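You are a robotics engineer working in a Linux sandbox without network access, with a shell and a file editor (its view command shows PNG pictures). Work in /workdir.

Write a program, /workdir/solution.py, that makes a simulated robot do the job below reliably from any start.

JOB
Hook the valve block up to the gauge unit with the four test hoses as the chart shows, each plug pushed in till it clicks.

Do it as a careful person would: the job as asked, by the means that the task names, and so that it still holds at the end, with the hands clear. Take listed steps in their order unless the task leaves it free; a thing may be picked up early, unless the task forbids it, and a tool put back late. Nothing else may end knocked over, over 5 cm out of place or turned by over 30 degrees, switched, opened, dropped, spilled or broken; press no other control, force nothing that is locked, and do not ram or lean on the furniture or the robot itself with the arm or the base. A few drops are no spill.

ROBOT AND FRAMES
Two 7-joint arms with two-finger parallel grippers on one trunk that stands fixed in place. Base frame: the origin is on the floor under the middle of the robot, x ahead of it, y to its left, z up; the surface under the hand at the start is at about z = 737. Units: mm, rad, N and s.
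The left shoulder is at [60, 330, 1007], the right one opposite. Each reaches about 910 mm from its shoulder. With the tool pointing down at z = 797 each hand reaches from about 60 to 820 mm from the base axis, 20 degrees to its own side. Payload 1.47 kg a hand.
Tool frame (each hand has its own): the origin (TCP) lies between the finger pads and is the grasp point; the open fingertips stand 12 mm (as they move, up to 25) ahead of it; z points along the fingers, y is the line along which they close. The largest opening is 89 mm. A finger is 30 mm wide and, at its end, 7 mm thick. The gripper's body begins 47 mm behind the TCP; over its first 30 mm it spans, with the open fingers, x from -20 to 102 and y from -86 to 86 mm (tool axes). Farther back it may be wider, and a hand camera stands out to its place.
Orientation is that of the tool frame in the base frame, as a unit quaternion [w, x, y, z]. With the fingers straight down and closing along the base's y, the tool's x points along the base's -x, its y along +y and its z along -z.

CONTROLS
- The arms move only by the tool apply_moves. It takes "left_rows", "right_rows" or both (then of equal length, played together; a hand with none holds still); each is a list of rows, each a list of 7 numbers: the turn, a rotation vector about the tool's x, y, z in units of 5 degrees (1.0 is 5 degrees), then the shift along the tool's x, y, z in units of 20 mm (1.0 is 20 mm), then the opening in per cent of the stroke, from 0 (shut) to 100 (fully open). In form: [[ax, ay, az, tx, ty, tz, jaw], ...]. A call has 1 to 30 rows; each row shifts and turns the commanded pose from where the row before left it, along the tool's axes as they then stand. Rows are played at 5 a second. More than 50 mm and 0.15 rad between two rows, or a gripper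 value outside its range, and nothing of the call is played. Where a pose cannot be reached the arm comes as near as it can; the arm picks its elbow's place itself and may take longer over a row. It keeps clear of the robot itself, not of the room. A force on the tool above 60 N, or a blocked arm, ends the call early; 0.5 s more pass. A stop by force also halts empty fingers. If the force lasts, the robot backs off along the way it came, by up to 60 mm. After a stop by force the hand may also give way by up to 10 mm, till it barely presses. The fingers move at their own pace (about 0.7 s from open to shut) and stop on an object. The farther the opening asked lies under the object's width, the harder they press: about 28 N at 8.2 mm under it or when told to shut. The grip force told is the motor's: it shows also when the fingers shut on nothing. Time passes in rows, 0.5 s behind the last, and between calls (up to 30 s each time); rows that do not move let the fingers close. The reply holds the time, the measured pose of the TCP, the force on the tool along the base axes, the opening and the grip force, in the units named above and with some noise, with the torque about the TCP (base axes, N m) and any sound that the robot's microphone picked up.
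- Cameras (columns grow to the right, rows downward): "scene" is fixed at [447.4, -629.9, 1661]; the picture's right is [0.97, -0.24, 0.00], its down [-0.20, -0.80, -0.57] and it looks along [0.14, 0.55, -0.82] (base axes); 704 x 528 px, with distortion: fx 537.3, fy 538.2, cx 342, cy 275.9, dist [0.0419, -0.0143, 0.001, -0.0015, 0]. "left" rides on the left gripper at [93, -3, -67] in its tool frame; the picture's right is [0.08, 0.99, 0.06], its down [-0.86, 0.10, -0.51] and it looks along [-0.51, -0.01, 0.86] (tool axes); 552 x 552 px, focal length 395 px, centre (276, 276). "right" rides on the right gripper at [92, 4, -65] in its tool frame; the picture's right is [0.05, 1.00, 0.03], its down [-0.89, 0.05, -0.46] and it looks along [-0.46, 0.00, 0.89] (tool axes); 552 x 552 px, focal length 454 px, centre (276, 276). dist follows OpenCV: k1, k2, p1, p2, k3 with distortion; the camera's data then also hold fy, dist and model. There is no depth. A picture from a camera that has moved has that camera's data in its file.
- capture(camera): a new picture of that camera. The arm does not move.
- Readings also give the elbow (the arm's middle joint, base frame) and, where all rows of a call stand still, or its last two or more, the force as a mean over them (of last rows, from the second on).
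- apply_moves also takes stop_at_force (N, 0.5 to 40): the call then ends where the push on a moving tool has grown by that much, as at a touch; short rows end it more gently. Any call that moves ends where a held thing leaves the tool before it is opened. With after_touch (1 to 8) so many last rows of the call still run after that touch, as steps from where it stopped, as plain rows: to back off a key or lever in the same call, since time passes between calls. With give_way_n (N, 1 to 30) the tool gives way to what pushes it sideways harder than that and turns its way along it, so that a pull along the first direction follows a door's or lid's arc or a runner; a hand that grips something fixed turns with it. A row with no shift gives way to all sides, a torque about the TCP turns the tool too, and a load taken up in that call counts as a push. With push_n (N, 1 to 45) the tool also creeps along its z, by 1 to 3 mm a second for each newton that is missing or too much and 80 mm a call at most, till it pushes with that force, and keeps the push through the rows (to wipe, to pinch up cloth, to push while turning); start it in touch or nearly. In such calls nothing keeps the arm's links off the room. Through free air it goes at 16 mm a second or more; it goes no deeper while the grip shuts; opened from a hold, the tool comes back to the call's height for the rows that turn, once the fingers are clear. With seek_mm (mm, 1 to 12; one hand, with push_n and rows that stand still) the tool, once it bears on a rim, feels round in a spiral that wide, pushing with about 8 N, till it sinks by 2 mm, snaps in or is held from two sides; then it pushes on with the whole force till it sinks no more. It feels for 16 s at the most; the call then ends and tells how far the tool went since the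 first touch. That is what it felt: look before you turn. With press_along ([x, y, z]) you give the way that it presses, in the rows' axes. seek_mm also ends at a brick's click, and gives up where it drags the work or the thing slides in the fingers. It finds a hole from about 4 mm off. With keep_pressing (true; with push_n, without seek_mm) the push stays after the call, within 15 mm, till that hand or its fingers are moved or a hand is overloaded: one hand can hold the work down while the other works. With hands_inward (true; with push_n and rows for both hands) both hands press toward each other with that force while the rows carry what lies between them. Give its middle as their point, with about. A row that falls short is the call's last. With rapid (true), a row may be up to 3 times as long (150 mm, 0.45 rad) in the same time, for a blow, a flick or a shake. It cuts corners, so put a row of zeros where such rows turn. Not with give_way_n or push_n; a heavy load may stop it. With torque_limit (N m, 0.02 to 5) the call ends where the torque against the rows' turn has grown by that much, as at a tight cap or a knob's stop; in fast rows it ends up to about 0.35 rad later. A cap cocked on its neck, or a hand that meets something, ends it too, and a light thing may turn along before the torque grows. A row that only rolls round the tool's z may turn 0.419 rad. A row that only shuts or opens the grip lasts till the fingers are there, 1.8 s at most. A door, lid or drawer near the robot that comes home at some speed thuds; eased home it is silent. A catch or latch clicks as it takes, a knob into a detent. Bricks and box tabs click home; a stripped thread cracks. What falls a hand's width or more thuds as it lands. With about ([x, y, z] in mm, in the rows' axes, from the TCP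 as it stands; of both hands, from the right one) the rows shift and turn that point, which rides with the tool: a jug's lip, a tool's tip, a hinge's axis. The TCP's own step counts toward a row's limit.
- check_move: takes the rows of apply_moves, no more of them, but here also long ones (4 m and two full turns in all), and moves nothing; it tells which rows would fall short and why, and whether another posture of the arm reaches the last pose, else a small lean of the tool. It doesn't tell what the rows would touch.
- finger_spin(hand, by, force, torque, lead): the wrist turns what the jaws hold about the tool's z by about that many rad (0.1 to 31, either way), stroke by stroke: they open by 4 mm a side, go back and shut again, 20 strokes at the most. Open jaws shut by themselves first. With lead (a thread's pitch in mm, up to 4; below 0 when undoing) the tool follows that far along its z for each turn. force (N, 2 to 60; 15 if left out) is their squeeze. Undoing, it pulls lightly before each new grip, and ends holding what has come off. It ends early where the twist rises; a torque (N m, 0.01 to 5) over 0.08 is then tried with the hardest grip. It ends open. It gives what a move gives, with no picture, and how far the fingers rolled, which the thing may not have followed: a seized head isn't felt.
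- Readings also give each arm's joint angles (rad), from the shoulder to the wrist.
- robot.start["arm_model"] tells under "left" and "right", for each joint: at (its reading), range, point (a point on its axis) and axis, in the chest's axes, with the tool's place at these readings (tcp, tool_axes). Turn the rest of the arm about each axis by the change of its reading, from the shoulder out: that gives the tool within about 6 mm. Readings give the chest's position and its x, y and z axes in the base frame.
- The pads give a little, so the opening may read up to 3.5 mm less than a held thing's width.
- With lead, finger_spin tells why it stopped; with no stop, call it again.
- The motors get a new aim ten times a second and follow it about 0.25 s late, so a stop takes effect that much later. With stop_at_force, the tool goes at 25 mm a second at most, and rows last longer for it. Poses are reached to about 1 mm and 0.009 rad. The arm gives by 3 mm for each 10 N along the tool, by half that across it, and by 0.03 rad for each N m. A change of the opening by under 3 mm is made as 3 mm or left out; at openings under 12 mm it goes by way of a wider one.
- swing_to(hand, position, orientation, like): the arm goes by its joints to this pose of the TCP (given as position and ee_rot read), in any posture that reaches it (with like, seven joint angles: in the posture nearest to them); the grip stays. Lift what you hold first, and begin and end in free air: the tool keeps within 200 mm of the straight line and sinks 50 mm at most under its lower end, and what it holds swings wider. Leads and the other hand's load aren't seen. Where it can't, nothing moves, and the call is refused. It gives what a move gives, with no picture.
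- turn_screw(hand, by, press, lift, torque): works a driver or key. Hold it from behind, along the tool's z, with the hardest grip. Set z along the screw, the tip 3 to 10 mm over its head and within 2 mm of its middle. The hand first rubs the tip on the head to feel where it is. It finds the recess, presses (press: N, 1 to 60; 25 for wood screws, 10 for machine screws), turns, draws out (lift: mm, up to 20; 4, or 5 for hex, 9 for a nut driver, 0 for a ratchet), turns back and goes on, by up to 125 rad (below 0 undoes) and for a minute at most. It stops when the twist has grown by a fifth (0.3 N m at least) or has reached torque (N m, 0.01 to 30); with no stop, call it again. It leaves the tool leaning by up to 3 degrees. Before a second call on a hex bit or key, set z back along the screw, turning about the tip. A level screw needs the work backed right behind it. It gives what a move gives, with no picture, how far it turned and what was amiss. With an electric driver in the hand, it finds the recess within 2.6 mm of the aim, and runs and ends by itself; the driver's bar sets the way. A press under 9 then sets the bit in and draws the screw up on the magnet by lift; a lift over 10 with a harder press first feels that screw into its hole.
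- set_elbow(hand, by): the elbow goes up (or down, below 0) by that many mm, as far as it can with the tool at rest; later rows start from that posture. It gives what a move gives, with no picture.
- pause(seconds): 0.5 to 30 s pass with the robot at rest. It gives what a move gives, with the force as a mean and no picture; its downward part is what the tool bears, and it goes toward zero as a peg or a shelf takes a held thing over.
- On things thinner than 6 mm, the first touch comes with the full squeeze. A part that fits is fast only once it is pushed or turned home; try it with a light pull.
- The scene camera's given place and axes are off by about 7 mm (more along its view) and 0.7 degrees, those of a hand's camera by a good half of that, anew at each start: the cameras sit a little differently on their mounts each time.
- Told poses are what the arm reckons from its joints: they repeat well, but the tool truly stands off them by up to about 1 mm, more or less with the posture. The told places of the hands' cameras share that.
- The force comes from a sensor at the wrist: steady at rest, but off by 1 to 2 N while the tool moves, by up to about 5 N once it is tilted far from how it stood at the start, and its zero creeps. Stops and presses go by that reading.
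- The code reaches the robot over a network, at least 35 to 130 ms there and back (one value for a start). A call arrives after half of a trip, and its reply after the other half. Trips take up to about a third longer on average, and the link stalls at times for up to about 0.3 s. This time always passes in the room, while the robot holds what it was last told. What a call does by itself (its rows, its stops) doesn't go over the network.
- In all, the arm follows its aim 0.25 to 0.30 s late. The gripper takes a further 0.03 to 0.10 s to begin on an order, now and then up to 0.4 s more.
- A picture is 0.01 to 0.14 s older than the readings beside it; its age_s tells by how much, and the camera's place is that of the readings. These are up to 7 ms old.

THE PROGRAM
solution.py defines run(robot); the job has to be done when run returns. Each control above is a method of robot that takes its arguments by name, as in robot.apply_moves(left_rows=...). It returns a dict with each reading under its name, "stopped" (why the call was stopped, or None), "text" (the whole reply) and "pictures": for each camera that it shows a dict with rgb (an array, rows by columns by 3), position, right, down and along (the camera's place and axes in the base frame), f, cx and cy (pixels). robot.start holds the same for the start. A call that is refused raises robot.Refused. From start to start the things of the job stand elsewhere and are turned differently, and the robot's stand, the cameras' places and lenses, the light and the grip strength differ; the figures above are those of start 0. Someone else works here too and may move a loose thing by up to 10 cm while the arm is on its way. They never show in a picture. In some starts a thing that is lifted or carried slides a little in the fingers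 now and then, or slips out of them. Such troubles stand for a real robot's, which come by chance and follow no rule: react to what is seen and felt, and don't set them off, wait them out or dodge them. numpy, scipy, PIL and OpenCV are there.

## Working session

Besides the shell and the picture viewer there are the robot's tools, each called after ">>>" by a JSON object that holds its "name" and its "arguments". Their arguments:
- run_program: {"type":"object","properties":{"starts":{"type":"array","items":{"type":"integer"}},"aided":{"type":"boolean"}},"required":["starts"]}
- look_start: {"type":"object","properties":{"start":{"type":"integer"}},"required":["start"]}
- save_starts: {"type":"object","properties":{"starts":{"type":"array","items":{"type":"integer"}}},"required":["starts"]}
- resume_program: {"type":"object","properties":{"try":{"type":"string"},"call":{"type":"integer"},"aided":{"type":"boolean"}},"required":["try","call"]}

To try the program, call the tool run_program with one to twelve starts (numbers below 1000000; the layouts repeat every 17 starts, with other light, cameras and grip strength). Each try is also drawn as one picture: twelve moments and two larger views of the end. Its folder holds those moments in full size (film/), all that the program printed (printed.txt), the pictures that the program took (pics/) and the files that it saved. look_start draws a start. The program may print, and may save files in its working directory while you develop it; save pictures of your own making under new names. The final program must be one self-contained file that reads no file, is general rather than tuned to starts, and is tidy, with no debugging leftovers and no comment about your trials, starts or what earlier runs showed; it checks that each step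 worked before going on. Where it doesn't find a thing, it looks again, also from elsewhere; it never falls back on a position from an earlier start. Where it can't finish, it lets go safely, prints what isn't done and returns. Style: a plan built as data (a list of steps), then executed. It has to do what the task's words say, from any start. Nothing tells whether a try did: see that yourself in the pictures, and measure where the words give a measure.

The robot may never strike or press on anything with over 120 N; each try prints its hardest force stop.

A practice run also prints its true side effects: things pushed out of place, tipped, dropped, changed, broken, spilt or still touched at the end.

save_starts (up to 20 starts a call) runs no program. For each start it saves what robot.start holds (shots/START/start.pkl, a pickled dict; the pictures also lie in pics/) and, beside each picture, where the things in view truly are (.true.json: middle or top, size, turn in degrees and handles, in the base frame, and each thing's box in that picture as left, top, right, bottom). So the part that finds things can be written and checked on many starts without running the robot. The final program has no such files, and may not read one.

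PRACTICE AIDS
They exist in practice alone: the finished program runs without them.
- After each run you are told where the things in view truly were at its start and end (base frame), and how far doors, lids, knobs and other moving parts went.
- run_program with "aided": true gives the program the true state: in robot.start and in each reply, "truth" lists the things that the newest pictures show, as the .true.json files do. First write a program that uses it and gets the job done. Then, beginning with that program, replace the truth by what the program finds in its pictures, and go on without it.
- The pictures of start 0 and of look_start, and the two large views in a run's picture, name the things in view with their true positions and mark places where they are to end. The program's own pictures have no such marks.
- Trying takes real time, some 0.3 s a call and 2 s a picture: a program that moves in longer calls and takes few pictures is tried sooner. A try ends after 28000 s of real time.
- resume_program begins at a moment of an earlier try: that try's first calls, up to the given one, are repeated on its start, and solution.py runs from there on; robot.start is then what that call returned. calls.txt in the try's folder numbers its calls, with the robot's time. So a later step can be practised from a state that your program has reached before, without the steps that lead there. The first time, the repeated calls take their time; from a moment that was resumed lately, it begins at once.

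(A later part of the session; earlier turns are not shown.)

```bash
cd /workdir && cat src/i_job.py
```

```text
# ---------------------------------------------------------------- handling

FIT_FORCE, MOST_FORCE = 11.0, 46.0
SIDEWAYS_GIVE, SAG = 0.27, 0.12
BRACE_FORCE, TAUT_FORCE = 45.0, 7.0


class Job(Workplace):
    """The steps of the job."""

    def __init__(self, robot):
        super().__init__(robot)
        self.tried, self.missed = [], []

    def has_room(self, arm, grip):
        """Whether the hand can come down to a grip without meeting anything."""
        if arm.slack(grip.pose) < 12 or arm.twist(grip.pose) < -16 or (grip.on_hose and not self.on_bench(grip.point)):
            return False
        way = [grip.above(height) for height in (0, 25, 50, 80)]
        return clearance(self.obstacles(), way, grip.opening) > 3 and self.clear([way[-1], self.raised(way[-1])], grip.opening, 3.0)

    def hemmed_in(self, colour, kind):
        """Whether a hose end was not seen, or lies where no plain grip on its plug has room."""
        arm, plug = self.arms[kind], self.loose.get((colour, kind))
        grips = plug_grips(arm, plug, self.bench, self.scale) if plug else ()
        return not any(self.has_room(arm, grip) for grip in grips if grip.cost < PLAIN_GRIP)

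    def choose_grip(self, arm, grips, bench_map, clutter):
        """The cheapest grip that has room and that the arm can reach, or None."""
        def cost(grip):
            repeats = sum(np.linalg.norm(grip.point - old.point) < 12 and angle_between(grip.pose.axes, old.pose.axes) < 12
                          for old in self.tried)
            misses = sum(np.linalg.norm(grip.point - old.point) < 20 for old in self.missed)
            overhang = grip.point[0] < BENCH_FRONT
            return grip.cost + 0.6 * crowding(grip, bench_map, clutter) + 30 * repeats + 30 * misses ** 2 + 150 * overhang

        clutter = clutter.astype(np.float32)
        for grip in itertools.islice((grip for grip in sorted(grips, key=cost) if self.has_room(arm, grip)), 20):
            if arm.can_follow(self.raised(grip.above(80)), grip.above(80), grip.pose):
                return grip
        return None

    def grip_for(self, arm, plug, close_map, wide_map):
        """A grip on a plug, or else on its hose as near to it as there is room."""
        for bench_map in (close_map, wide_map):
            hose = bench_map.hose_of(plug)
            grips = list(hose_grips(arm, hose, self.bench, self.scale))
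            if bench_map is close_map:
                grips += plug_grips(arm, plug, self.bench, self.scale)
            grip = self.choose_grip(arm, grips, bench_map, bench_map.clutter(plug, hose))
            if grip:
                return grip
        return None

    def grip_on_hose(self, arm, key, maps):
        """A grip on the hose toward its loose end, for a plug that is out of sight or out of reach."""
        anchor = self.other_end(*key)
        if anchor is None:
            anchor = self.panels[OTHER[key[1]]].middle
        stretches = [(bench_map.longest_hose(key[0], self.on_bench(bench_map.grid)), bench_map) for bench_map in maps]
        ends = [(hose[::way], bench_map) for hose, bench_map in stretches for way in (1, -1) if len(hose) > 30]
        for hose, bench_map in sorted(ends, key=lambda end: -np.linalg.norm(end[0][0] - anchor))[:len(ends) // 2]:
            axis = unit(hose[0] - hose[4])
            plug = Plug(key[0], hose[0] + TAIL * self.scale * axis, axis)
            grips = [grip for grip in hose_grips(arm, hose, self.bench, self.scale) if grip.behind > 70]
            grip = self.choose_grip(arm, grips, bench_map, bench_map.clutter(plug, hose))
            if grip:
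                return plug, grip
        raise StepFailed(f"no loose {key[0]} plug was found that can be taken")

    def find_grip(self, colour, kind):
        """Looks from one place after another; returns a loose plug, a grip for it and a map of the bench."""
        arm, maps, seen = self.arms[kind], [], None
        for overview in self.overviews(kind):
            maps.append(overview)
            guesses = [] if seen else self.own_plugs(overview, colour, kind, SURE_PLUG if len(maps) == 1 else LIKELY_PLUG)
            seen = seen or next(filter(None, (self.examine(arm, guess) for guess in guesses[:2])), None)
            if self.gauge_lost:
                raise StepFailed("the gauge unit has moved")
            if seen:
                self.loose[colour, kind] = seen[0]
                grip = self.grip_for(arm, *seen, overview)
                if grip:
                    return seen[0], grip, maps[0]
        return *self.grip_on_hose(arm, (colour, kind), maps), maps[0]

    def take(self, arm, plug, grip):
        """Closes the fingers on a grip and lifts; returns where the plug should sit in the tool's axes."""
        self.tried.append(grip)
        arm.opening = grip.opening
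        arm.go(self.raised(grip.above(80)), grip.above(80), grip.above(22))
        arm.move(grip.above(-5), step=2.5, stop_at_force=4.0)
        short = arm.read("position")[2] - grip.pose.place[2]
        size = 2 * self.scale * (HOSE_RADIUS if grip.on_hose else PLUG_RADIUS)
        if short > 7 or not max(size - 3.5, 0.8) < arm.grip(0.0) < size + 3.5:
            self.missed.append(grip)
            self.let_go(arm, grip.opening)
            raise StepFailed("the fingers did not close on it")
        held, arm.held_width = held_by(plug, arm.measured()), arm.read("width")
        arm.move(lifted(arm.pose, 20), step=10.0)
        arm.check_hold()
        return Plug(plug.colour, held.middle * [1, 0, 1], unit(held.axis * [1, 0, 1]))

    def let_go(self, arm, opening):
        arm.grip(opening)
        arm.go(lifted(arm.pose, 80), step=25.0)

    def low_way(self, start, goal):
        """A way to carry what is held low over the bench, turning it where there is room."""
        front, ways = min(panel.middle[0] for panel in self.panels.values()) - 190, []
        for share in (0.5, 0.0, 1.0):
            via = start.place + share * (goal.place - start.place)
            via[0] = min(via[0], front)
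            before, after = replace(start, place=via), replace(goal, place=via)
            ways += [[after, goal], [before, goal], [before, after, goal]]
        ways = [[goal], *ways, [self.raised(start), self.raised(goal), goal]]
        margin = min(8.0, clearance(self.obstacles(), [start, goal], 15) - 1)
        for way in ways:
            if self.clear([start, *way], 15, margin):
                return way
        raise StepFailed("there is no clear way to carry the plug")

    def carry(self, arm, goal, height=95.0):
        """Lifts what is held and takes it to a pose; frees its hose where that holds it back."""
        for freed in (False, True):
            start = lifted(arm.pose, max(0.0, self.bench + height - arm.pose.place[2]))
            stopped = arm.move(start, *self.low_way(start, goal), step=20.0, stop_at_force=TAUT_FORCE)
            arm.check_hold()
            if not stopped:
                return arm.go(goal)
            if not freed:
                self.free_hose(arm)
        raise StepFailed("the hose holds the plug back")

    def free_hose(self, arm):
        """Draws a caught hose toward the robot. If it sticks, the other hand tilts the gauge unit off it."""
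        inmost = arm.side * max(arm.side * self.panels[GAUGE].middle[1], -100.0)
        corners = [replace(arm.pose, place=np.array([BENCH_FRONT + ahead, inmost + arm.side * outward, self.bench + 70]))
                   for ahead, outward in ((-20, 0), (45, 250))]
        way, boxes = poses_along([arm.pose, *corners], 15.0, 8.0), self.obstacles()
        way = list(itertools.takewhile(lambda pose: clearance(boxes, [pose], 15) > 1, way))
        if way and arm.move(*way, stop_at_force=TAUT_FORCE):
            arm.check_hold()
            reached = np.argmin([np.linalg.norm(pose.place - arm.pose.place) for pose in way])
            with self.gauge_tilted(next(other for other in self.arms.values() if other is not arm)):
                arm.move(*way[reached:], stop_at_force=1.5 * TAUT_FORCE)
        arm.check_hold()

    @contextlib.contextmanager
    def gauge_tilted(self, arm):
        """Leans the gauge unit back by a few degrees, which raises its front edge, and eases it down again."""
        panel = self.panels[GAUGE]
        spot, arc = panel.middle + 88 * self.scale * UP, unit(panel.inward + 0.6 * UP)
        touch = Pose(spot, arm.wrist_yaw(yaw_of(arm.shoulder - spot)), -55.0)
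        hand = hand_points(0) @ touch.axes.T
        touch = touch.moved(-hand[np.argmax(hand @ panel.inward)])
        ready = touch.moved(-25 * arc)
        arm.opening = 0.0
        arm.go(self.raised(ready.moved(-40 * panel.inward)), ready)
        self.gauge_lost = True
        try:
            arm.move(touch.moved(30 * arc), step=3.0)
            yield
        finally:
            arm.move(ready, step=2.0)
            arm.shift(-40 * panel.inward, step=20.0)
            self.park(arm)

    def free_place(self, arm, key, plug, grip, overview):
        """The hand's pose for laying a plug down in the open, turned so that it can be taken well."""
        panel, boxes, anchor = self.panels[key[1]], self.obstacles(), self.other_end(*key)
        free = overview.plain & ~overview.clutter(plug, overview.hose_of(plug)[:10 + int(grip.behind / 5)])
        room = ndimage.distance_transform_edt(free).astype(np.float32)
        spare = HOSE_LENGTH * self.scale - max(grip.behind, 0) - 50
        places = []
        facings, inmost = ((0,), -280) if grip.on_hose else ((40, 65, 90, 115, 140), -80)
        for back, outward, facing in itertools.product(range(90, 391, 20), range(inmost, 201, 20), facings):
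            spot = np.append(panel.middle[:2] + [-back, arm.side * outward], grip.point[2])
            turn = 0.0 if grip.on_hose else wrap(arm.side * facing - yaw_of(plug.axis))
            end = dragged(plug.middle, grip.point, spot, grip.behind) if grip.on_hose else spot
            twisted = turn and not -15 < arm.side * (grip.pose.yaw + turn) < 295
            if twisted or arm.side * spot[1] < -110 or (key[1] == BLOCK and outward > 140):
                continue
            body = end + np.outer([-15, 0, 15], heading(yaw_of(plug.axis) + turn))
            cost = (4 * max(0, 32 - overview.at(room, body).min()) + 2 * max(0, 20 - overview.at(room, spot))
                    + 2 * max(0, 100 - min(box.distance(end) for box in boxes))
                    + 0.15 * np.linalg.norm(spot - grip.point) + 0.2 * abs(turn) + 2 * max(0, 30 - np.linalg.norm(end - plug.middle)))
            cost += 0.6 * max(0, (plug.middle - end) @ plug.axis - 20) * (not grip.on_hose)
            cost += 2 * max(0, BENCH_FRONT + 60 - end[0]) + max(0, -60 - arm.side * end[1])
            if anchor is not None:
                cost += 1.5 * max(0, np.linalg.norm(spot - anchor) - spare)
            places.append((cost, spot, grip.pose.yaw + turn))
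        for _, spot, yaw in sorted(places, key=lambda place: place[0]):
            pose = pinch_pose(spot, spot[2] - self.bench, yaw, grip.pose.pitch, 0, grip.opening)
            if arm.slack(pose) > 20 and clearance(boxes, [pose, pose.moved(50 * UP), pose.moved(100 * UP)], grip.opening) > 15:
                return pose
        raise StepFailed("there is no free place for the plug")

    def lay_down(self, arm, pose, grip):
        """Lays a plug down, or drags it there by its hose."""
        self.carry(arm, pose.moved((30 if grip.on_hose else 45) * UP), 55.0 if grip.on_hose else 95.0)
        arm.go(pose.moved(18 * UP))
        arm.move(pose.moved(-6 * UP), step=3.0, stop_at_force=4.0)
        self.let_go(arm, 30.0)

    def draw_out(self, colour, kind):
        """Pulls a hose by its other end until the plug for a unit lies in the open."""
        arm, other = self.arms[OTHER[kind]], (colour, OTHER[kind])
        if not self.hemmed_in(colour, kind):
            return
        plug, grip, overview = self.find_grip(*other)
        self.take(arm, plug, grip)
        self.loose.pop((colour, kind), None)
        self.free_hose(arm)
        shift = (arm.pose.place - grip.pose.place) * [1, 1, 0]
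        plug, grip = replace(plug, middle=plug.middle + shift), replace(grip, point=grip.point + shift)
        self.lay_down(arm, self.free_place(arm, other, plug, grip, overview), grip)
        self.survey_hoses(OTHER[kind])
        self.survey_hoses(kind)
        if self.hemmed_in(colour, kind):
            raise StepFailed("its plug has not come into the open")

    def in_hand(self, arm, view, held):
        """Measures the held plug anew, in the tool's axes."""
        arm.check_hold()
        now = arm.measured()
        return held_by(fit_rims(view, carried(held, now), self.scale, (1.0, 1.0, 2.0, 1.0, 8.0)), now)

    def port_pose(self, panel, port, held, gap):
        """The pose that lines the held plug up with a port, its tip `gap` mm in front of it."""
        pitch = np.degrees(np.arctan2(held.axis[2], -held.axis[0]))
        pose = Pose(panel.port(port) - gap * panel.inward, panel.yaw, pitch)
        return pose.moved(-pose.axes @ (held.middle + TIP * self.scale * held.axis))

    def sits_well(self, panel, port, held):
        """Whether the plug, held like this, can be pushed home without the hand meeting the unit."""
        home = self.port_pose(panel, port, held, -NIPPLE * self.scale)
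        firm = held.middle[2] < fingertip(15) and held.middle[0] > -14
        return held.score > 0.5 and firm and 4 < home.pitch < 26 and clearance(unit_boxes(panel), [home], 15) > 2.5

    def brace_poses(self, port, busy):
        """Poses with the left fingertips on the gauge unit's top, clear of the other hand, nearest the port first."""
        arm, panel = self.arms[BLOCK], self.panels[GAUGE]
        other = cKDTree(np.concatenate([pose.place + hand_points(30) @ pose.axes.T for pose in busy]))
        hand, case, options = hand_points(0)[::4], unit_boxes(panel)[0], []
        for aside, depth in itertools.product(range(-138, 113, 10), (20, 45, 68)):
            spot = panel.middle + self.scale * (depth * panel.inward + aside * panel.rightward + 100 * UP)
            offset, here = abs((spot - panel.port(port)) @ panel.rightward), []
            for yaw, lean in itertools.product(range(85, 150, 5), (50, 62, 70)):
                pose = Pose(spot, yaw, -lean)
                pose = pose.moved(-pose.axes @ [-15, 0, fingertip(0)])
                if offset < 170 and arm.slack(pose) > 8:
                    points = pose.place + hand @ pose.axes.T
                    gap = other.query(points, distance_upper_bound=50)[0].min()
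                    if gap > 13 and case.distance(points[hand[:, 2] < -45]).min() > 10:
                        here.append((max(offset, 15) - min(gap, 30) - 0.3 * min(arm.slack(pose), 30), pose))
            options += sorted(here, key=lambda option: option[0])[:1]
        return [pose for _, pose in sorted(options, key=lambda option: option[0])]

    @contextlib.contextmanager
    def braced(self, kind, port, busy):
        """Holds the loose gauge unit against the push: the left hand presses on its top and draws back a little."""
        if kind != GAUGE:
            yield
            return
        arm = self.arms[BLOCK]
        arm.opening = 0.0
        ways = ([self.raised(pose.moved(-90 * pose.axes[:, 2])), pose.moved(50 * UP), pose]
                for pose in self.brace_poses(port, busy))
        way = next((way for way in ways if arm.can_follow(*way)), None)
        if way is None:
            raise StepFailed("the left hand can't reach the gauge unit")
        back = unit(arm.shoulder - way[-1].place)
        down = unit((back[2] + 0.08) * back * [1, 1, 0] - UP)
        arm.go(*way[:2])
        # With its elbow out to the side the stretched arm is stiffer against the press.
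        arm.set_elbow(max(arm.read("elbow")[2] - 60, arm.shoulder[2]))
        arm.go(way[1], way[2].moved(14 * UP))
        try:
            if not arm.shift(-28 * UP, step=3.0, stop_at_force=5.0):
                raise StepFailed("the left hand did not meet the gauge unit")
            arm.shift(19 * down, step=8.0)
            arm.move(arm.pose, push_n=BRACE_FORCE, press_along=(down @ arm.pose.axes).tolist(), keep_pressing=True)
            self.robot.pause(seconds=1.0)
            yield
        finally:
            arm.shift(-70 * down, step=18.0)
            arm.pose = arm.measured()
            arm.move(way[0], way[0])
            arm.pose = arm.measured()
            self.park(arm)

    def push(self, arm, inward, zero, start, reach):
        """Pushes on in short steps and yields sideways, so that the plug doesn't jam; returns the depth.

        It ends at the click, `reach` mm past `start`, or where the force is too high for the depth.
        The depth counts from the other hand, which follows the unit that it holds.
        """
        start = start - arm.other_hand()
        for _ in range(40):
            force = arm.read("force") - zero
            push, depth = -float(force @ inward), float((arm.read("position") - arm.other_hand() - start) @ inward)
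            if arm.clicked or depth > reach or push > (FIT_FORCE if depth < 3.0 else MOST_FORCE):
                break
            arm.shift(2.8 * (inward + SAG * (push > 1.5) * UP) + SIDEWAYS_GIVE * (force + push * inward), step=10.0)
        arm.move(arm.measured())
        return depth

    def enter_port(self, arm, kind, port, held):
        """Aims the plug at the port by sight and pushes it in as far as the fingers' hold allows.

        Returns the plug as it then lies, or None where it did not find its way in.
        """
        for right, up in ((0, 0), (0, 1.5), (0, -1.5), (1.5, 0), (-1.5, 0), (0, 3), (0, -3)):
            view = arm.look()
            held, panel = self.in_hand(arm, view, held), sighted(view, self.panels[kind])
            if not self.sits_well(panel, port, held):
                break
            mouth = self.port_pose(panel, port, held, 0.0).moved(right * panel.rightward + up * UP)
            arm.settle_at(mouth.moved(-9 * panel.inward), mouth.moved(-2.5 * panel.inward))
            arm.clicked = False
            if self.push(arm, panel.inward, arm.read("force"), mouth.place, NIPPLE * self.scale + 4) > 3.0 or arm.clicked:
                self.entered.add((held.colour, kind))
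                return carried(held if arm.clicked else self.in_hand(arm, arm.look(), held), arm.measured())
            arm.go(mouth.moved(-10 * panel.inward), mouth.moved(-12 * panel.inward + 15 * UP))
        return None

    def shoulder_pose(self, panel, plug, pitch):
        """The pose with the fingertips on either side of the hose, just behind a plug's sleeve."""
        pose = Pose(plug.middle - (SLEEVE / 2 * self.scale + 3) * panel.inward - 2.5 * UP, panel.yaw, pitch)
        return pose.moved(-pose.axes @ [-15, 0, fingertip(7)])

    def push_by_shoulder(self, arm, panel, behind):
        """Pushes a plug that is part way in from behind its sleeve, where the fingers can't slide on it.

        Where the gauge unit gives way to a slow push, a brisk one lets the unit's own weight hold against it.
        """
        arm.grip(21.0)
        arm.go(behind, step=12.0)
        zero, arm.clicked = arm.read("force"), False
        arm.grip(2 * HOSE_RADIUS * self.scale + 2.5)
        reach = NIPPLE * self.scale + 6
        if self.push(arm, panel.inward, zero, behind.place - 3 * panel.inward, reach) > reach and panel.kind == GAUGE:
            self.gauge_lost = True
            for stride in (24.0, 30.0):
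                if not arm.clicked:
                    arm.shift(-11 * panel.inward, step=11.0)
                    arm.move(*(arm.pose.moved(length * (panel.inward + 0.04 * UP)) for length in (stride, 2 * stride, 20)), step=45.0)
                    arm.move(arm.measured())

    def leave_port(self, arm, key):
        if arm.clicked:
            self.seated.add(key)
        arm.grip(28.0)
        arm.go(arm.pose.moved(20 * UP - 15 * self.panels[key[1]].inward), step=15.0)

    def insert(self, arm, kind, port, held):
        """Plugs in what is held. Returns False, with the plug still in hand, if it has to be taken anew."""
        outlook = self.port_pose(self.panels[kind], min(max(port, 1), 2) if kind == GAUGE else port, held, 45.0)
        self.carry(arm, outlook.moved((85 if kind == GAUGE else 45) * UP))
        view = arm.look()
        held = self.in_hand(arm, view, held)
        if kind == GAUGE:
            self.follow_gauge(view)
        panel = self.panels[kind]
        if (kind == GAUGE and self.gauge_lost) or not self.sits_well(panel, port, held):
            return False
        ready = self.port_pose(panel, port, held, 12.0)
        arm.go(ready.moved(25 * UP - 25 * panel.inward), ready.moved(15 * UP), step=25.0)
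        with self.braced(kind, port, [arm.pose, ready.moved(28 * panel.inward)]):
            plug = self.enter_port(arm, kind, port, held)
            if plug is None:
                return False
            if not arm.clicked:
                self.push_by_shoulder(arm, panel, self.shoulder_pose(panel, plug, arm.pose.pitch))
            self.leave_port(arm, (held.colour, kind))
        arm.go(arm.pose.moved(50 * UP - 40 * panel.inward))
        return True

    def finish(self, arm, kind, port, plug):
        """Pushes home a plug that was left part way in."""
        panel = self.panels[kind]
        behind = self.shoulder_pose(panel, plug, PLUG_PITCH)
        arm.opening = 21.0
        arm.go(self.raised(behind), behind.moved(25 * UP))
        with self.braced(kind, port, [arm.pose, behind.moved(35 * panel.inward)]):
            self.push_by_shoulder(arm, panel, behind)
            self.leave_port(arm, (plug.colour, kind))
        arm.go(arm.pose.moved(50 * UP - 40 * panel.inward))

    def connect(self, colour, kind, port):
        """Brings one end of a hose to its port, laying it down first where it can't be taken well."""
        arm, key = self.arms[kind], (colour, kind)
        for _ in range(4):
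            plug = self.inspect(kind).get(colour) if key in self.entered else None
            if plug:
                self.finish(arm, kind, port, plug)
            else:
                plug, grip, overview = self.find_grip(colour, kind)
                held = self.take(arm, plug, grip)
                if not (grip.direct and self.insert(arm, kind, port, held)):
                    self.lay_down(arm, self.free_place(arm, key, plug, grip, overview), grip)
            if key in self.seated:
                return
        raise StepFailed("the plug did not go in")

    def clear_hands(self):
        """Sets down what a hand still holds and brings both hands to their rests."""
        for arm in self.arms.values():
            if arm.opening == 0 and arm.read("width") > 1:
                arm.shift(UP * (self.bench + 22 - arm.pose.place[2]), step=5.0, stop_at_force=4.0)
            if arm.opening < 28:
                arm.grip(28.0)
            self.park(arm)
```

```bash
cd /workdir && cat src/f_arm.py src/g_grips.py src/j_plan.py src/z_debug.py
```

```text
# ---------------------------------------------------------------- arms

class Arm:
    """One arm with its hand camera. `pose` is the pose that it was last told to take."""

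    def __init__(self, robot, name):
        self.robot, self.name, self.side = robot, name, SIDE_OF[name]
        self.reading = robot.start
        self.pose = self.measured()
        self.opening = STROKE
        self.mount = np.zeros(6)
        self.rest_posture = None
        self.held_width, self.clicked = 0.0, False
        view = View(robot.start["pictures"][name])
        self.eye = (view.origin - self.pose.place) @ self.pose.axes
        self.gaze = view.axes[:, 2] @ self.pose.axes
        shoulder = np.array(robot.start["arm_model"][name]["point"][0])
        self.shoulder = robot.start["chest position"] + shoulder @ np.array(robot.start["chest axes"])

    def read(self, what):
        return np.array(self.reading[f"{self.name}_{what}"], float)

    def other_hand(self):
        return np.array(self.reading["right_position" if self.name == "left" else "left_position"], float)

    def wrist_yaw(self, yaw):
        """The same direction, counted the way round that this wrist can turn."""
        return self.side * ((self.side * yaw + 55.0) % 360.0 - 55.0)

    def measured(self):
        axes = Rotation.from_quat(np.roll(self.read("ee_rot"), -1)).as_matrix()
        yaw, roll, pitch = Rotation.from_matrix(axes @ tool_axes(0)).as_euler("ZXY", degrees=True)
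        return Pose(self.read("position"), self.wrist_yaw(yaw), -pitch, roll)

    def rows(self, path, step, turn=8.0):
        poses = [self.pose] + poses_along([self.pose, *path], step, turn)
        return [[*map(float, Rotation.from_matrix(a.axes.T @ b.axes).as_rotvec(degrees=True) / 5),
                 *map(float, (b.place - a.place) @ a.axes / 20), float(100 * self.opening / STROKE)]
                for a, b in zip(poses, poses[1:])]

    def play(self, rows, **options):
        """Plays rows and returns why they were stopped, or None."""
        for first in range(0, len(rows), 30):
            self.reading = self.robot.apply_moves(**{f"{self.name}_rows": rows[first:first + 30]}, **options)
            self.clicked |= any(sound in str(self.reading.get("heard")) for sound in ("snap", "click"))
            if self.reading["stopped"]:
                self.pose = self.measured()
                return self.reading["stopped"]
        return None

    def move(self, *path, step=40.0, **options):
        rows = self.rows(path, step)
        self.pose = path[-1]
        return self.play(rows, **options)

    def go(self, *path, step=40.0):
        """Moves through free air and comes to rest."""
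        goal = path[-1]
        stopped = self.move(*path, goal, step=step)
        if stopped and self.opening > 0 and np.linalg.norm(self.read("force")) < 8 and "left the tool" in stopped:
            stopped = self.move(*path, goal, step=step)
        load = np.linalg.norm(self.read("force"))
        if not stopped and load < 2.5 and 3 < np.linalg.norm(self.read("position") - goal.place) < 20:
            self.pose = self.measured()
            self.move(goal, goal)
        now = self.measured()
        if np.linalg.norm(now.place - goal.place) > 6 + min(load, 8) or angle_between(now.axes, goal.axes) > 3:
            self.pose = now
            raise StepFailed(f"the {self.name} hand fell short of its aim ({stopped})")

    def shift(self, by, step=2.0, **options):
        return self.move(self.pose.moved(by), step=step, **options)

    def settle_at(self, before, pose):
        """Comes up to a pose in a straight line and takes out the joints' play across that line."""
        self.go(before, pose, step=15.0)
        way, miss = unit(pose.place - before.place), pose.place - self.read("position")
        miss -= (miss @ way) * way
        if np.linalg.norm(miss) > 0.5:
            self.shift(0.8 * miss)

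    def grip(self, opening):
        self.opening = opening
        self.move(self.pose, self.pose, self.pose)
        return float(self.read("width"))

    def check_hold(self):
        if self.read("width") < 0.5 * self.held_width:
            raise StepFailed("it slipped out of the fingers")

    def set_elbow(self, height):
        self.reading = self.robot.set_elbow(hand=self.name, by=float(height - self.read("elbow")[2]))
        if self.reading["stopped"]:
            self.pose = self.measured()

    def slack(self, pose):
        """How much farther the arm could stretch at a pose."""
        tool = pose.axes[:, 2]
        span = pose.place - 247.0 * tool - self.shoulder
        return 648.0 - np.hypot(span @ tool, np.linalg.norm(np.cross(span, tool)) - 76.0)

    def twist(self, pose):
        """How far the hand is turned outward from the arm's line; well below zero the elbow has to swing down."""
        return self.side * (pose.yaw - yaw_of(pose.place - self.shoulder))

    def can_follow(self, *path):
        rows = self.rows(path, 120.0, 30.0)[:30]
        return "would fall short:" not in self.robot.check_move(**{f"{self.name}_rows": rows})["text"]

    def viewpoint(self, target, distance, yaw, pitch, roll=0.0):
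        """The pose from which the camera looks at a target; yaw and roll count toward this arm's side."""
        pose = Pose(target, self.side * yaw, pitch, self.side * roll)
        pose = pose.moved(-pose.axes @ (self.eye + distance * self.gaze))
        while self.slack(pose) < 25:
            pose = pose.moved(10 * unit((self.shoulder - pose.place) * [1, 1, 0]))
        return pose

    def look(self):
        """A picture, with the mask of the hand's own fingers as `fingers`."""
        view = View(self.robot.capture(camera=self.name)["pictures"][self.name], self.mount)
        now = self.measured()
        view.fingers = cover(view, now.place + hand_parts(float(self.read("width")))[:-2] @ now.axes.T, 6)
        return view

    def rest(self, pose):
        """Goes to its resting pose, in the posture that it first had there."""
        self.move(pose)
        posture = self.read("joint angles")
        if self.rest_posture is None:
            self.rest_posture = posture
        if np.abs(posture - self.rest_posture).max() > 0.5 or np.linalg.norm(self.read("position") - pose.place) > 6:
            orientation = np.roll(Rotation.from_matrix(pose.axes).as_quat(), 1)
            self.reading = self.robot.swing_to(hand=self.name, position=pose.place.tolist(),
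                                               orientation=orientation.tolist(), like=self.rest_posture.tolist())
            self.pose = self.measured()


# ---------------------------------------------------------------- grips

PLUG_PITCH = 9.0
PLAIN_GRIP = 80.0


@dataclass
class Grip:
    """A way to take a plug or its hose. Only a `direct` grip serves to push the plug in."""
    pose: Pose
    opening: float
    point: np.ndarray
    behind: float
    direct: bool
    cost: float

    @property
    def on_hose(self):
        return self.behind > SLEEVE

    def above(self, height):
        return lifted(self.pose, height)


def lifted(pose, height):
    """A pose drawn up and, if the hand is rolled, a little toward the side that it leans to."""
    return pose.moved(height * unit(UP - tool_axes(pose.yaw, 0, pose.roll)[:, 2]))


def held_by(plug, pose):
    """A plug's pose in the tool's axes."""
    return replace(plug, middle=(plug.middle - pose.place) @ pose.axes, axis=plug.axis @ pose.axes)


def carried(held, pose):
    """A held plug's pose in the base frame."""
    return replace(held, middle=pose.place + pose.axes @ held.middle, axis=pose.axes @ held.axis)


def pinch_pose(point, height, yaw, pitch, roll, opening, overlap=None):
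    """The pose with the fingers on either side of a point and their lowest corner `height` below it."""
    corner = np.array([15.0 if pitch >= 0 else -15.0, 0.0, fingertip(opening)])
    depth = (height - (opening / 2 + 7) * abs(np.sin(np.radians(roll)))) / np.cos(np.radians(roll))
    if overlap is None:
        overlap = np.sign(corner[0]) * min(15.0, 0.5 * depth / max(np.tan(np.radians(abs(pitch))), 0.01))
    place = point - overlap * heading(yaw) + depth * tool_axes(yaw, 0, roll)[:, 2]
    return Pose(place - tool_axes(yaw, pitch, roll) @ corner, yaw, pitch, roll)


def plug_grips(arm, plug, bench, scale):
    """Grips on a plug: the direct ones, and others that only serve to lay it somewhere better."""
    radius, yaw = PLUG_RADIUS * scale, yaw_of(plug.axis)
    height = np.clip(plug.middle[2] - bench, radius, radius + 4)
    for spare, tightness in ((13.0, 0.0), (6.5, 8.0)):
        opening = 2 * radius + spare
        if -35 < arm.side * arm.wrist_yaw(yaw) < 215:
            pose = pinch_pose(plug.middle, height, arm.wrist_yaw(yaw), PLUG_PITCH, 0, opening, 31 - SLEEVE / 2 * scale)
            yield Grip(pose, opening, plug.middle, 0.0, True, tightness)
    for behind, flip, skew, pitch, roll in itertools.product(
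            (0.0, 8.0, -16.0), (0, 180), (0, -20, 20, -35, 35, -48, 48), (0, 14, -14, 28), (0, -7, 7, -13, 13)):
        point = plug.middle - behind * scale * plug.axis
        opening = 2 * radius + 8 + 26 * abs(np.sin(np.radians(skew)))
        if (opening / 2 + 7) * abs(np.sin(np.radians(roll))) < radius - 2.0:
            pose = pinch_pose(point, height, arm.wrist_yaw(yaw + flip + skew), pitch, roll, opening)
            cost = 45 + 0.6 * abs(behind) + 0.02 * flip + 0.8 * abs(skew) + 0.3 * abs(pitch) + 0.15 * roll ** 2
            yield Grip(pose, opening, point, behind, False, cost)


def hose_grips(arm, hose, bench, scale):
    """Grips along a hose that was traced from its plug on, to pull the plug into the open."""
    for number in range(2, min(len(hose) - 2, 70), 3):
        point = np.append(hose[number, :2], bench + HOSE_RADIUS * scale)
        yaw, behind = yaw_of(hose[number - 2] - hose[number + 2]), TAIL * scale + 5.0 * number
        for flip, (skew, pitch) in itertools.product((0, 180), ((0, 0), (0, 14), (25, 22), (-25, 22), (42, 32), (-42, 32))):
            opening = 18.0 + 0.15 * abs(skew)
            pose = pinch_pose(point, HOSE_RADIUS * scale, arm.wrist_yaw(yaw + flip + skew), pitch, 0, opening)
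            yield Grip(pose, opening, point, behind, False, 80 + 0.25 * behind + 0.02 * flip + 0.6 * pitch + 0.4 * abs(skew))


def crowding(grip, bench_map, clutter):
    """The area of other hoses that lies under or between the fingers."""
    tips = grip.pose.place + grip.pose.axes[:, 2] * fingertip(grip.opening)
    patch = plane_grid(tips, heading(grip.pose.yaw), heading(grip.pose.yaw + 90), 16, grip.opening / 2 + 8, 2.0)
    return 4.0 * bench_map.at(clutter, patch).sum()


def dragged(end, start, goal, length):
    """Where the end of a hose comes to lie when a point `length` from it is pulled from start to goal."""
    for point in np.linspace(start, goal, 16):
        gap = np.linalg.norm(end - point)
        if gap > length:
            end = point + (end - point) * length / gap
    return end


def burial(panel, port, point):
    """How likely the hose from a port is to come to lie over a point on the bench (0 to 1)."""
    offset = point - panel.port(port)
    depth = max(-offset @ panel.inward, 0.0)
    return float(np.exp(-0.5 * (offset @ panel.rightward / (28 + 0.2 * depth)) ** 2 - (depth / 220) ** 2))


# ---------------------------------------------------------------- plan

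@dataclass
class Step:
    """A method of Job with its arguments. The plan ends where a vital step has failed at every try."""
    action: str
    arguments: tuple = ()
    tries: int = 2
    vital: bool = False


SURVEY = [Step("measure_unit", (BLOCK,), vital=True), Step("measure_unit", (GAUGE,), vital=True),
          Step("read_chart", vital=True), Step("survey_hoses", (GAUGE,)), Step("survey_hoses", (BLOCK,))]
INSPECTION = [Step("inspect", (GAUGE,)), Step("inspect", (BLOCK,)), Step("clear_hands")]
HOSE_ENDS = list(itertools.product(COLOURS, (GAUGE, BLOCK)))
ROUNDS = 3


def plan_clearing(job):
    """The hoses to be drawn into the open while both of their ends are still loose."""
    return [Step("draw_out", end, tries=3) for end in HOSE_ENDS if job.hemmed_in(*end)]


def plan_connections(job):
    """The connections still to be made, in an order that lays few hoses over plugs yet to be taken."""
    steps = []
    for kind in (BLOCK, GAUGE):
        def buried(order):
            return sum(burial(job.panels[kind], job.wiring[first, kind], job.loose[later, kind].middle)
                       for first, later in itertools.combinations(order, 2) if (later, kind) in job.loose)

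        colours = [colour for colour in COLOURS if (colour, kind) not in job.seated]
        steps += [Step("connect", (colour, kind, job.wiring[colour, kind]), tries=3)
                  for colour in min(itertools.permutations(colours), key=buried)]
    return steps


def execute(job, plan):
    """Carries out the steps in turn; returns False if a vital one could not be done."""
    troubles = (StepFailed, job.robot.Refused)
    for step in plan:
        for _ in range(step.tries):
            try:
                getattr(job, step.action)(*step.arguments)
                break
            except troubles as trouble:
                print(f"{step.action}{step.arguments}: {trouble}")
                with contextlib.suppress(*troubles):
                    job.clear_hands()
        else:
            if step.vital:
                return False
    return True


def run(robot):
    job = Job(robot)
    wanted = set(HOSE_ENDS)
    if execute(job, SURVEY):
        execute(job, plan_clearing(job))
        for _ in range(ROUNDS):
            if job.seated != wanted:
                execute(job, plan_connections(job) + INSPECTION)
    for colour, kind in sorted(wanted - job.seated):
        print(f"Not done: the {colour} hose is not plugged into the {kind}.")
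    if job.seated == wanted:
        print("All eight plugs have clicked into the ports that the chart shows.")


# ---- development wrapper
import pickle, time, traceback
np.set_printoptions(suppress=True, precision=1, linewidth=200)
_LOG = []; _TR = open("trace.txt", "w"); _N = [0, 0.0]
def _t(*a):
    print(*a, file=_TR); _TR.flush()
def _fmt(x):
    if isinstance(x, Plug): return f"Plug({x.colour} {x.middle} ax{np.round(x.axis*100)} s{x.score:.2f})"
    if isinstance(x, Pose): return f"Pose({x.place} {x.angles})"
    if isinstance(x, Grip): return f"Grip({_fmt(x.pose)} w{x.opening:.0f} b{x.behind:.0f} {'DIRECT' if x.direct else 'RELAY'} c{x.cost:.0f})"
    if isinstance(x, Panel): return f"Panel({x.middle} y{x.yaw:.1f} s{x.scale:.3f})"
    if isinstance(x, (View, BenchMap, Workplace)): return f"#{getattr(getattr(x,'view',x),'n','')}"
    if isinstance(x, Arm): return x.name
    if isinstance(x, dict): return str(list(x))[:60]
    if isinstance(x, (tuple, list)): return "(" + " ".join(_fmt(y) for y in x[:5]) + ")"
    if isinstance(x, float): return f"{x:.2f}"
    return str(x)[:70]
def _wrap(owner, name, args=False):
    f = owner[name] if isinstance(owner, dict) else getattr(owner, name, None)
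    if f is None: return
    def g(*a, **k):
        if args: _t(f"[{_N[0]}] >> {name}", _fmt(a))
        try: r = f(*a, **k)
        except Exception as e:
            _t(f"[{_N[0]}] !! {name}", repr(e)[:200]); raise
        if r is not None: _t(f"[{_N[0]}] == {name}", _fmt(r))
        return r
    if isinstance(owner, dict): owner[name] = g
    else: setattr(owner, name, g)
for _n in ("calibrate", "sighted"): _wrap(globals(), _n)
for _n in ("examine", "grip_on_hose", "choose_grip", "take", "in_hand", "sits_well", "free_place", "enter_port", "push", "insert", "sight_port", "is_seated", "follow_gauge"): _wrap(Job, _n)
for _n in ("connect", "lay_down", "find_gauge", "finish", "push_by_shoulder", "inspect", "free_hose", "gauge_tilted", "draw_out"): _wrap(Job, _n, True)
_wrap(BenchMap, "right_edge")
_look = Arm.look
def _look2(self):
    v = _look(self); v.n = _N[0]; _LOG.append(dict(n=_N[0], hand=self.name, mount=self.mount.copy(), pic=self.robot.pic, reading={k: x for k, x in self.reading.items() if k not in ("pictures", "truth")}, truth=self.robot.truth)); return v
Arm.look = _look2
_FITS = []
def _logfit(f):
    def g(view, guess, scale, spread):
        r = f(view, guess, scale, spread); _FITS.append((f.__name__, view.n, vars(guess), scale, spread, vars(r)))
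        if spread[0] == 4: _t(f"[{_N[0]}] == seated?", _fmt(r), r.middle - guess.middle)
        return r
    return g
fit_rims = _logfit(fit_rims); fit_sleeve = _logfit(fit_sleeve)
class _Proxy:
    def __init__(s, r): s._r = r; s.start = r.start; s.Refused = r.Refused
    def __getattr__(s, name):
        def call(**k):
            if _N[1] > globals().get("_CAP", 1200): raise RuntimeError("dev time cap")
            r = getattr(s._r, name)(**k); _N[0] += 1
            if name == "capture":
                s.pic = r["pictures"][k["camera"]]; s.truth = r.get("truth"); _t(f"  {_N[0]} pic {k['camera']}")
            elif name == "check_move": _t(f"  {_N[0]} check", r["text"][:150])
            else:
                h = k.get("hand") or ("right" if "right_rows" in k else "left"); _N[1] = r["time_s"]
                odd = [l[:110] for l in r["text"].split("\n") if not l.startswith(("left_", "right_", "chest", "time_s")) and "joints allow" not in l and not l.startswith("stops so far")]
                _t(f"  {_N[0]} t{r['time_s']:.0f} {name[:5]} {h[0]} n{len(k.get(h + '_rows', []))} {r[h + '_position']} F{r[h + '_force']} w{r[h + '_width']} e{r[h + '_elbow'][2]:.0f} q{np.array(r[h + '_joint angles'])}", *odd, *([f"L{r['left_position']}{r['left_force']}"] if h == "right" and r["left_force"][2] > 8 else []))
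            return r
        return call
_JOB = []; _init = Job.__init__
def _init2(self, robot): _init(self, robot); _JOB.append(self)
Job.__init__ = _init2
_run = run
def run(robot):
    t = time.time(); p = _Proxy(robot)
    try: _run(p)
    except Exception: print("DEV CAP" if _N[1] > globals().get("_CAP", 1200) else traceback.format_exc()[-600:])
    j = _JOB[0]
    for e in _LOG: e["pic"] = dict(e["pic"], rgb=cv2.imencode(".png", e["pic"]["rgb"])[1])
    pickle.dump(dict(log=_LOG, fits=_FITS, panels={k: vars(v) for k, v in j.panels.items()}, edge=j.edge), open("log.pkl", "wb"))
    print(f"real {time.time() - t:.0f}s cpu {time.process_time():.0f}s")
import builtins
def print(*a, **k):
    if k.get("file") or not (str(a[0]).startswith("Not done") and "_plan" in globals()): builtins.print(*a, **k)
```

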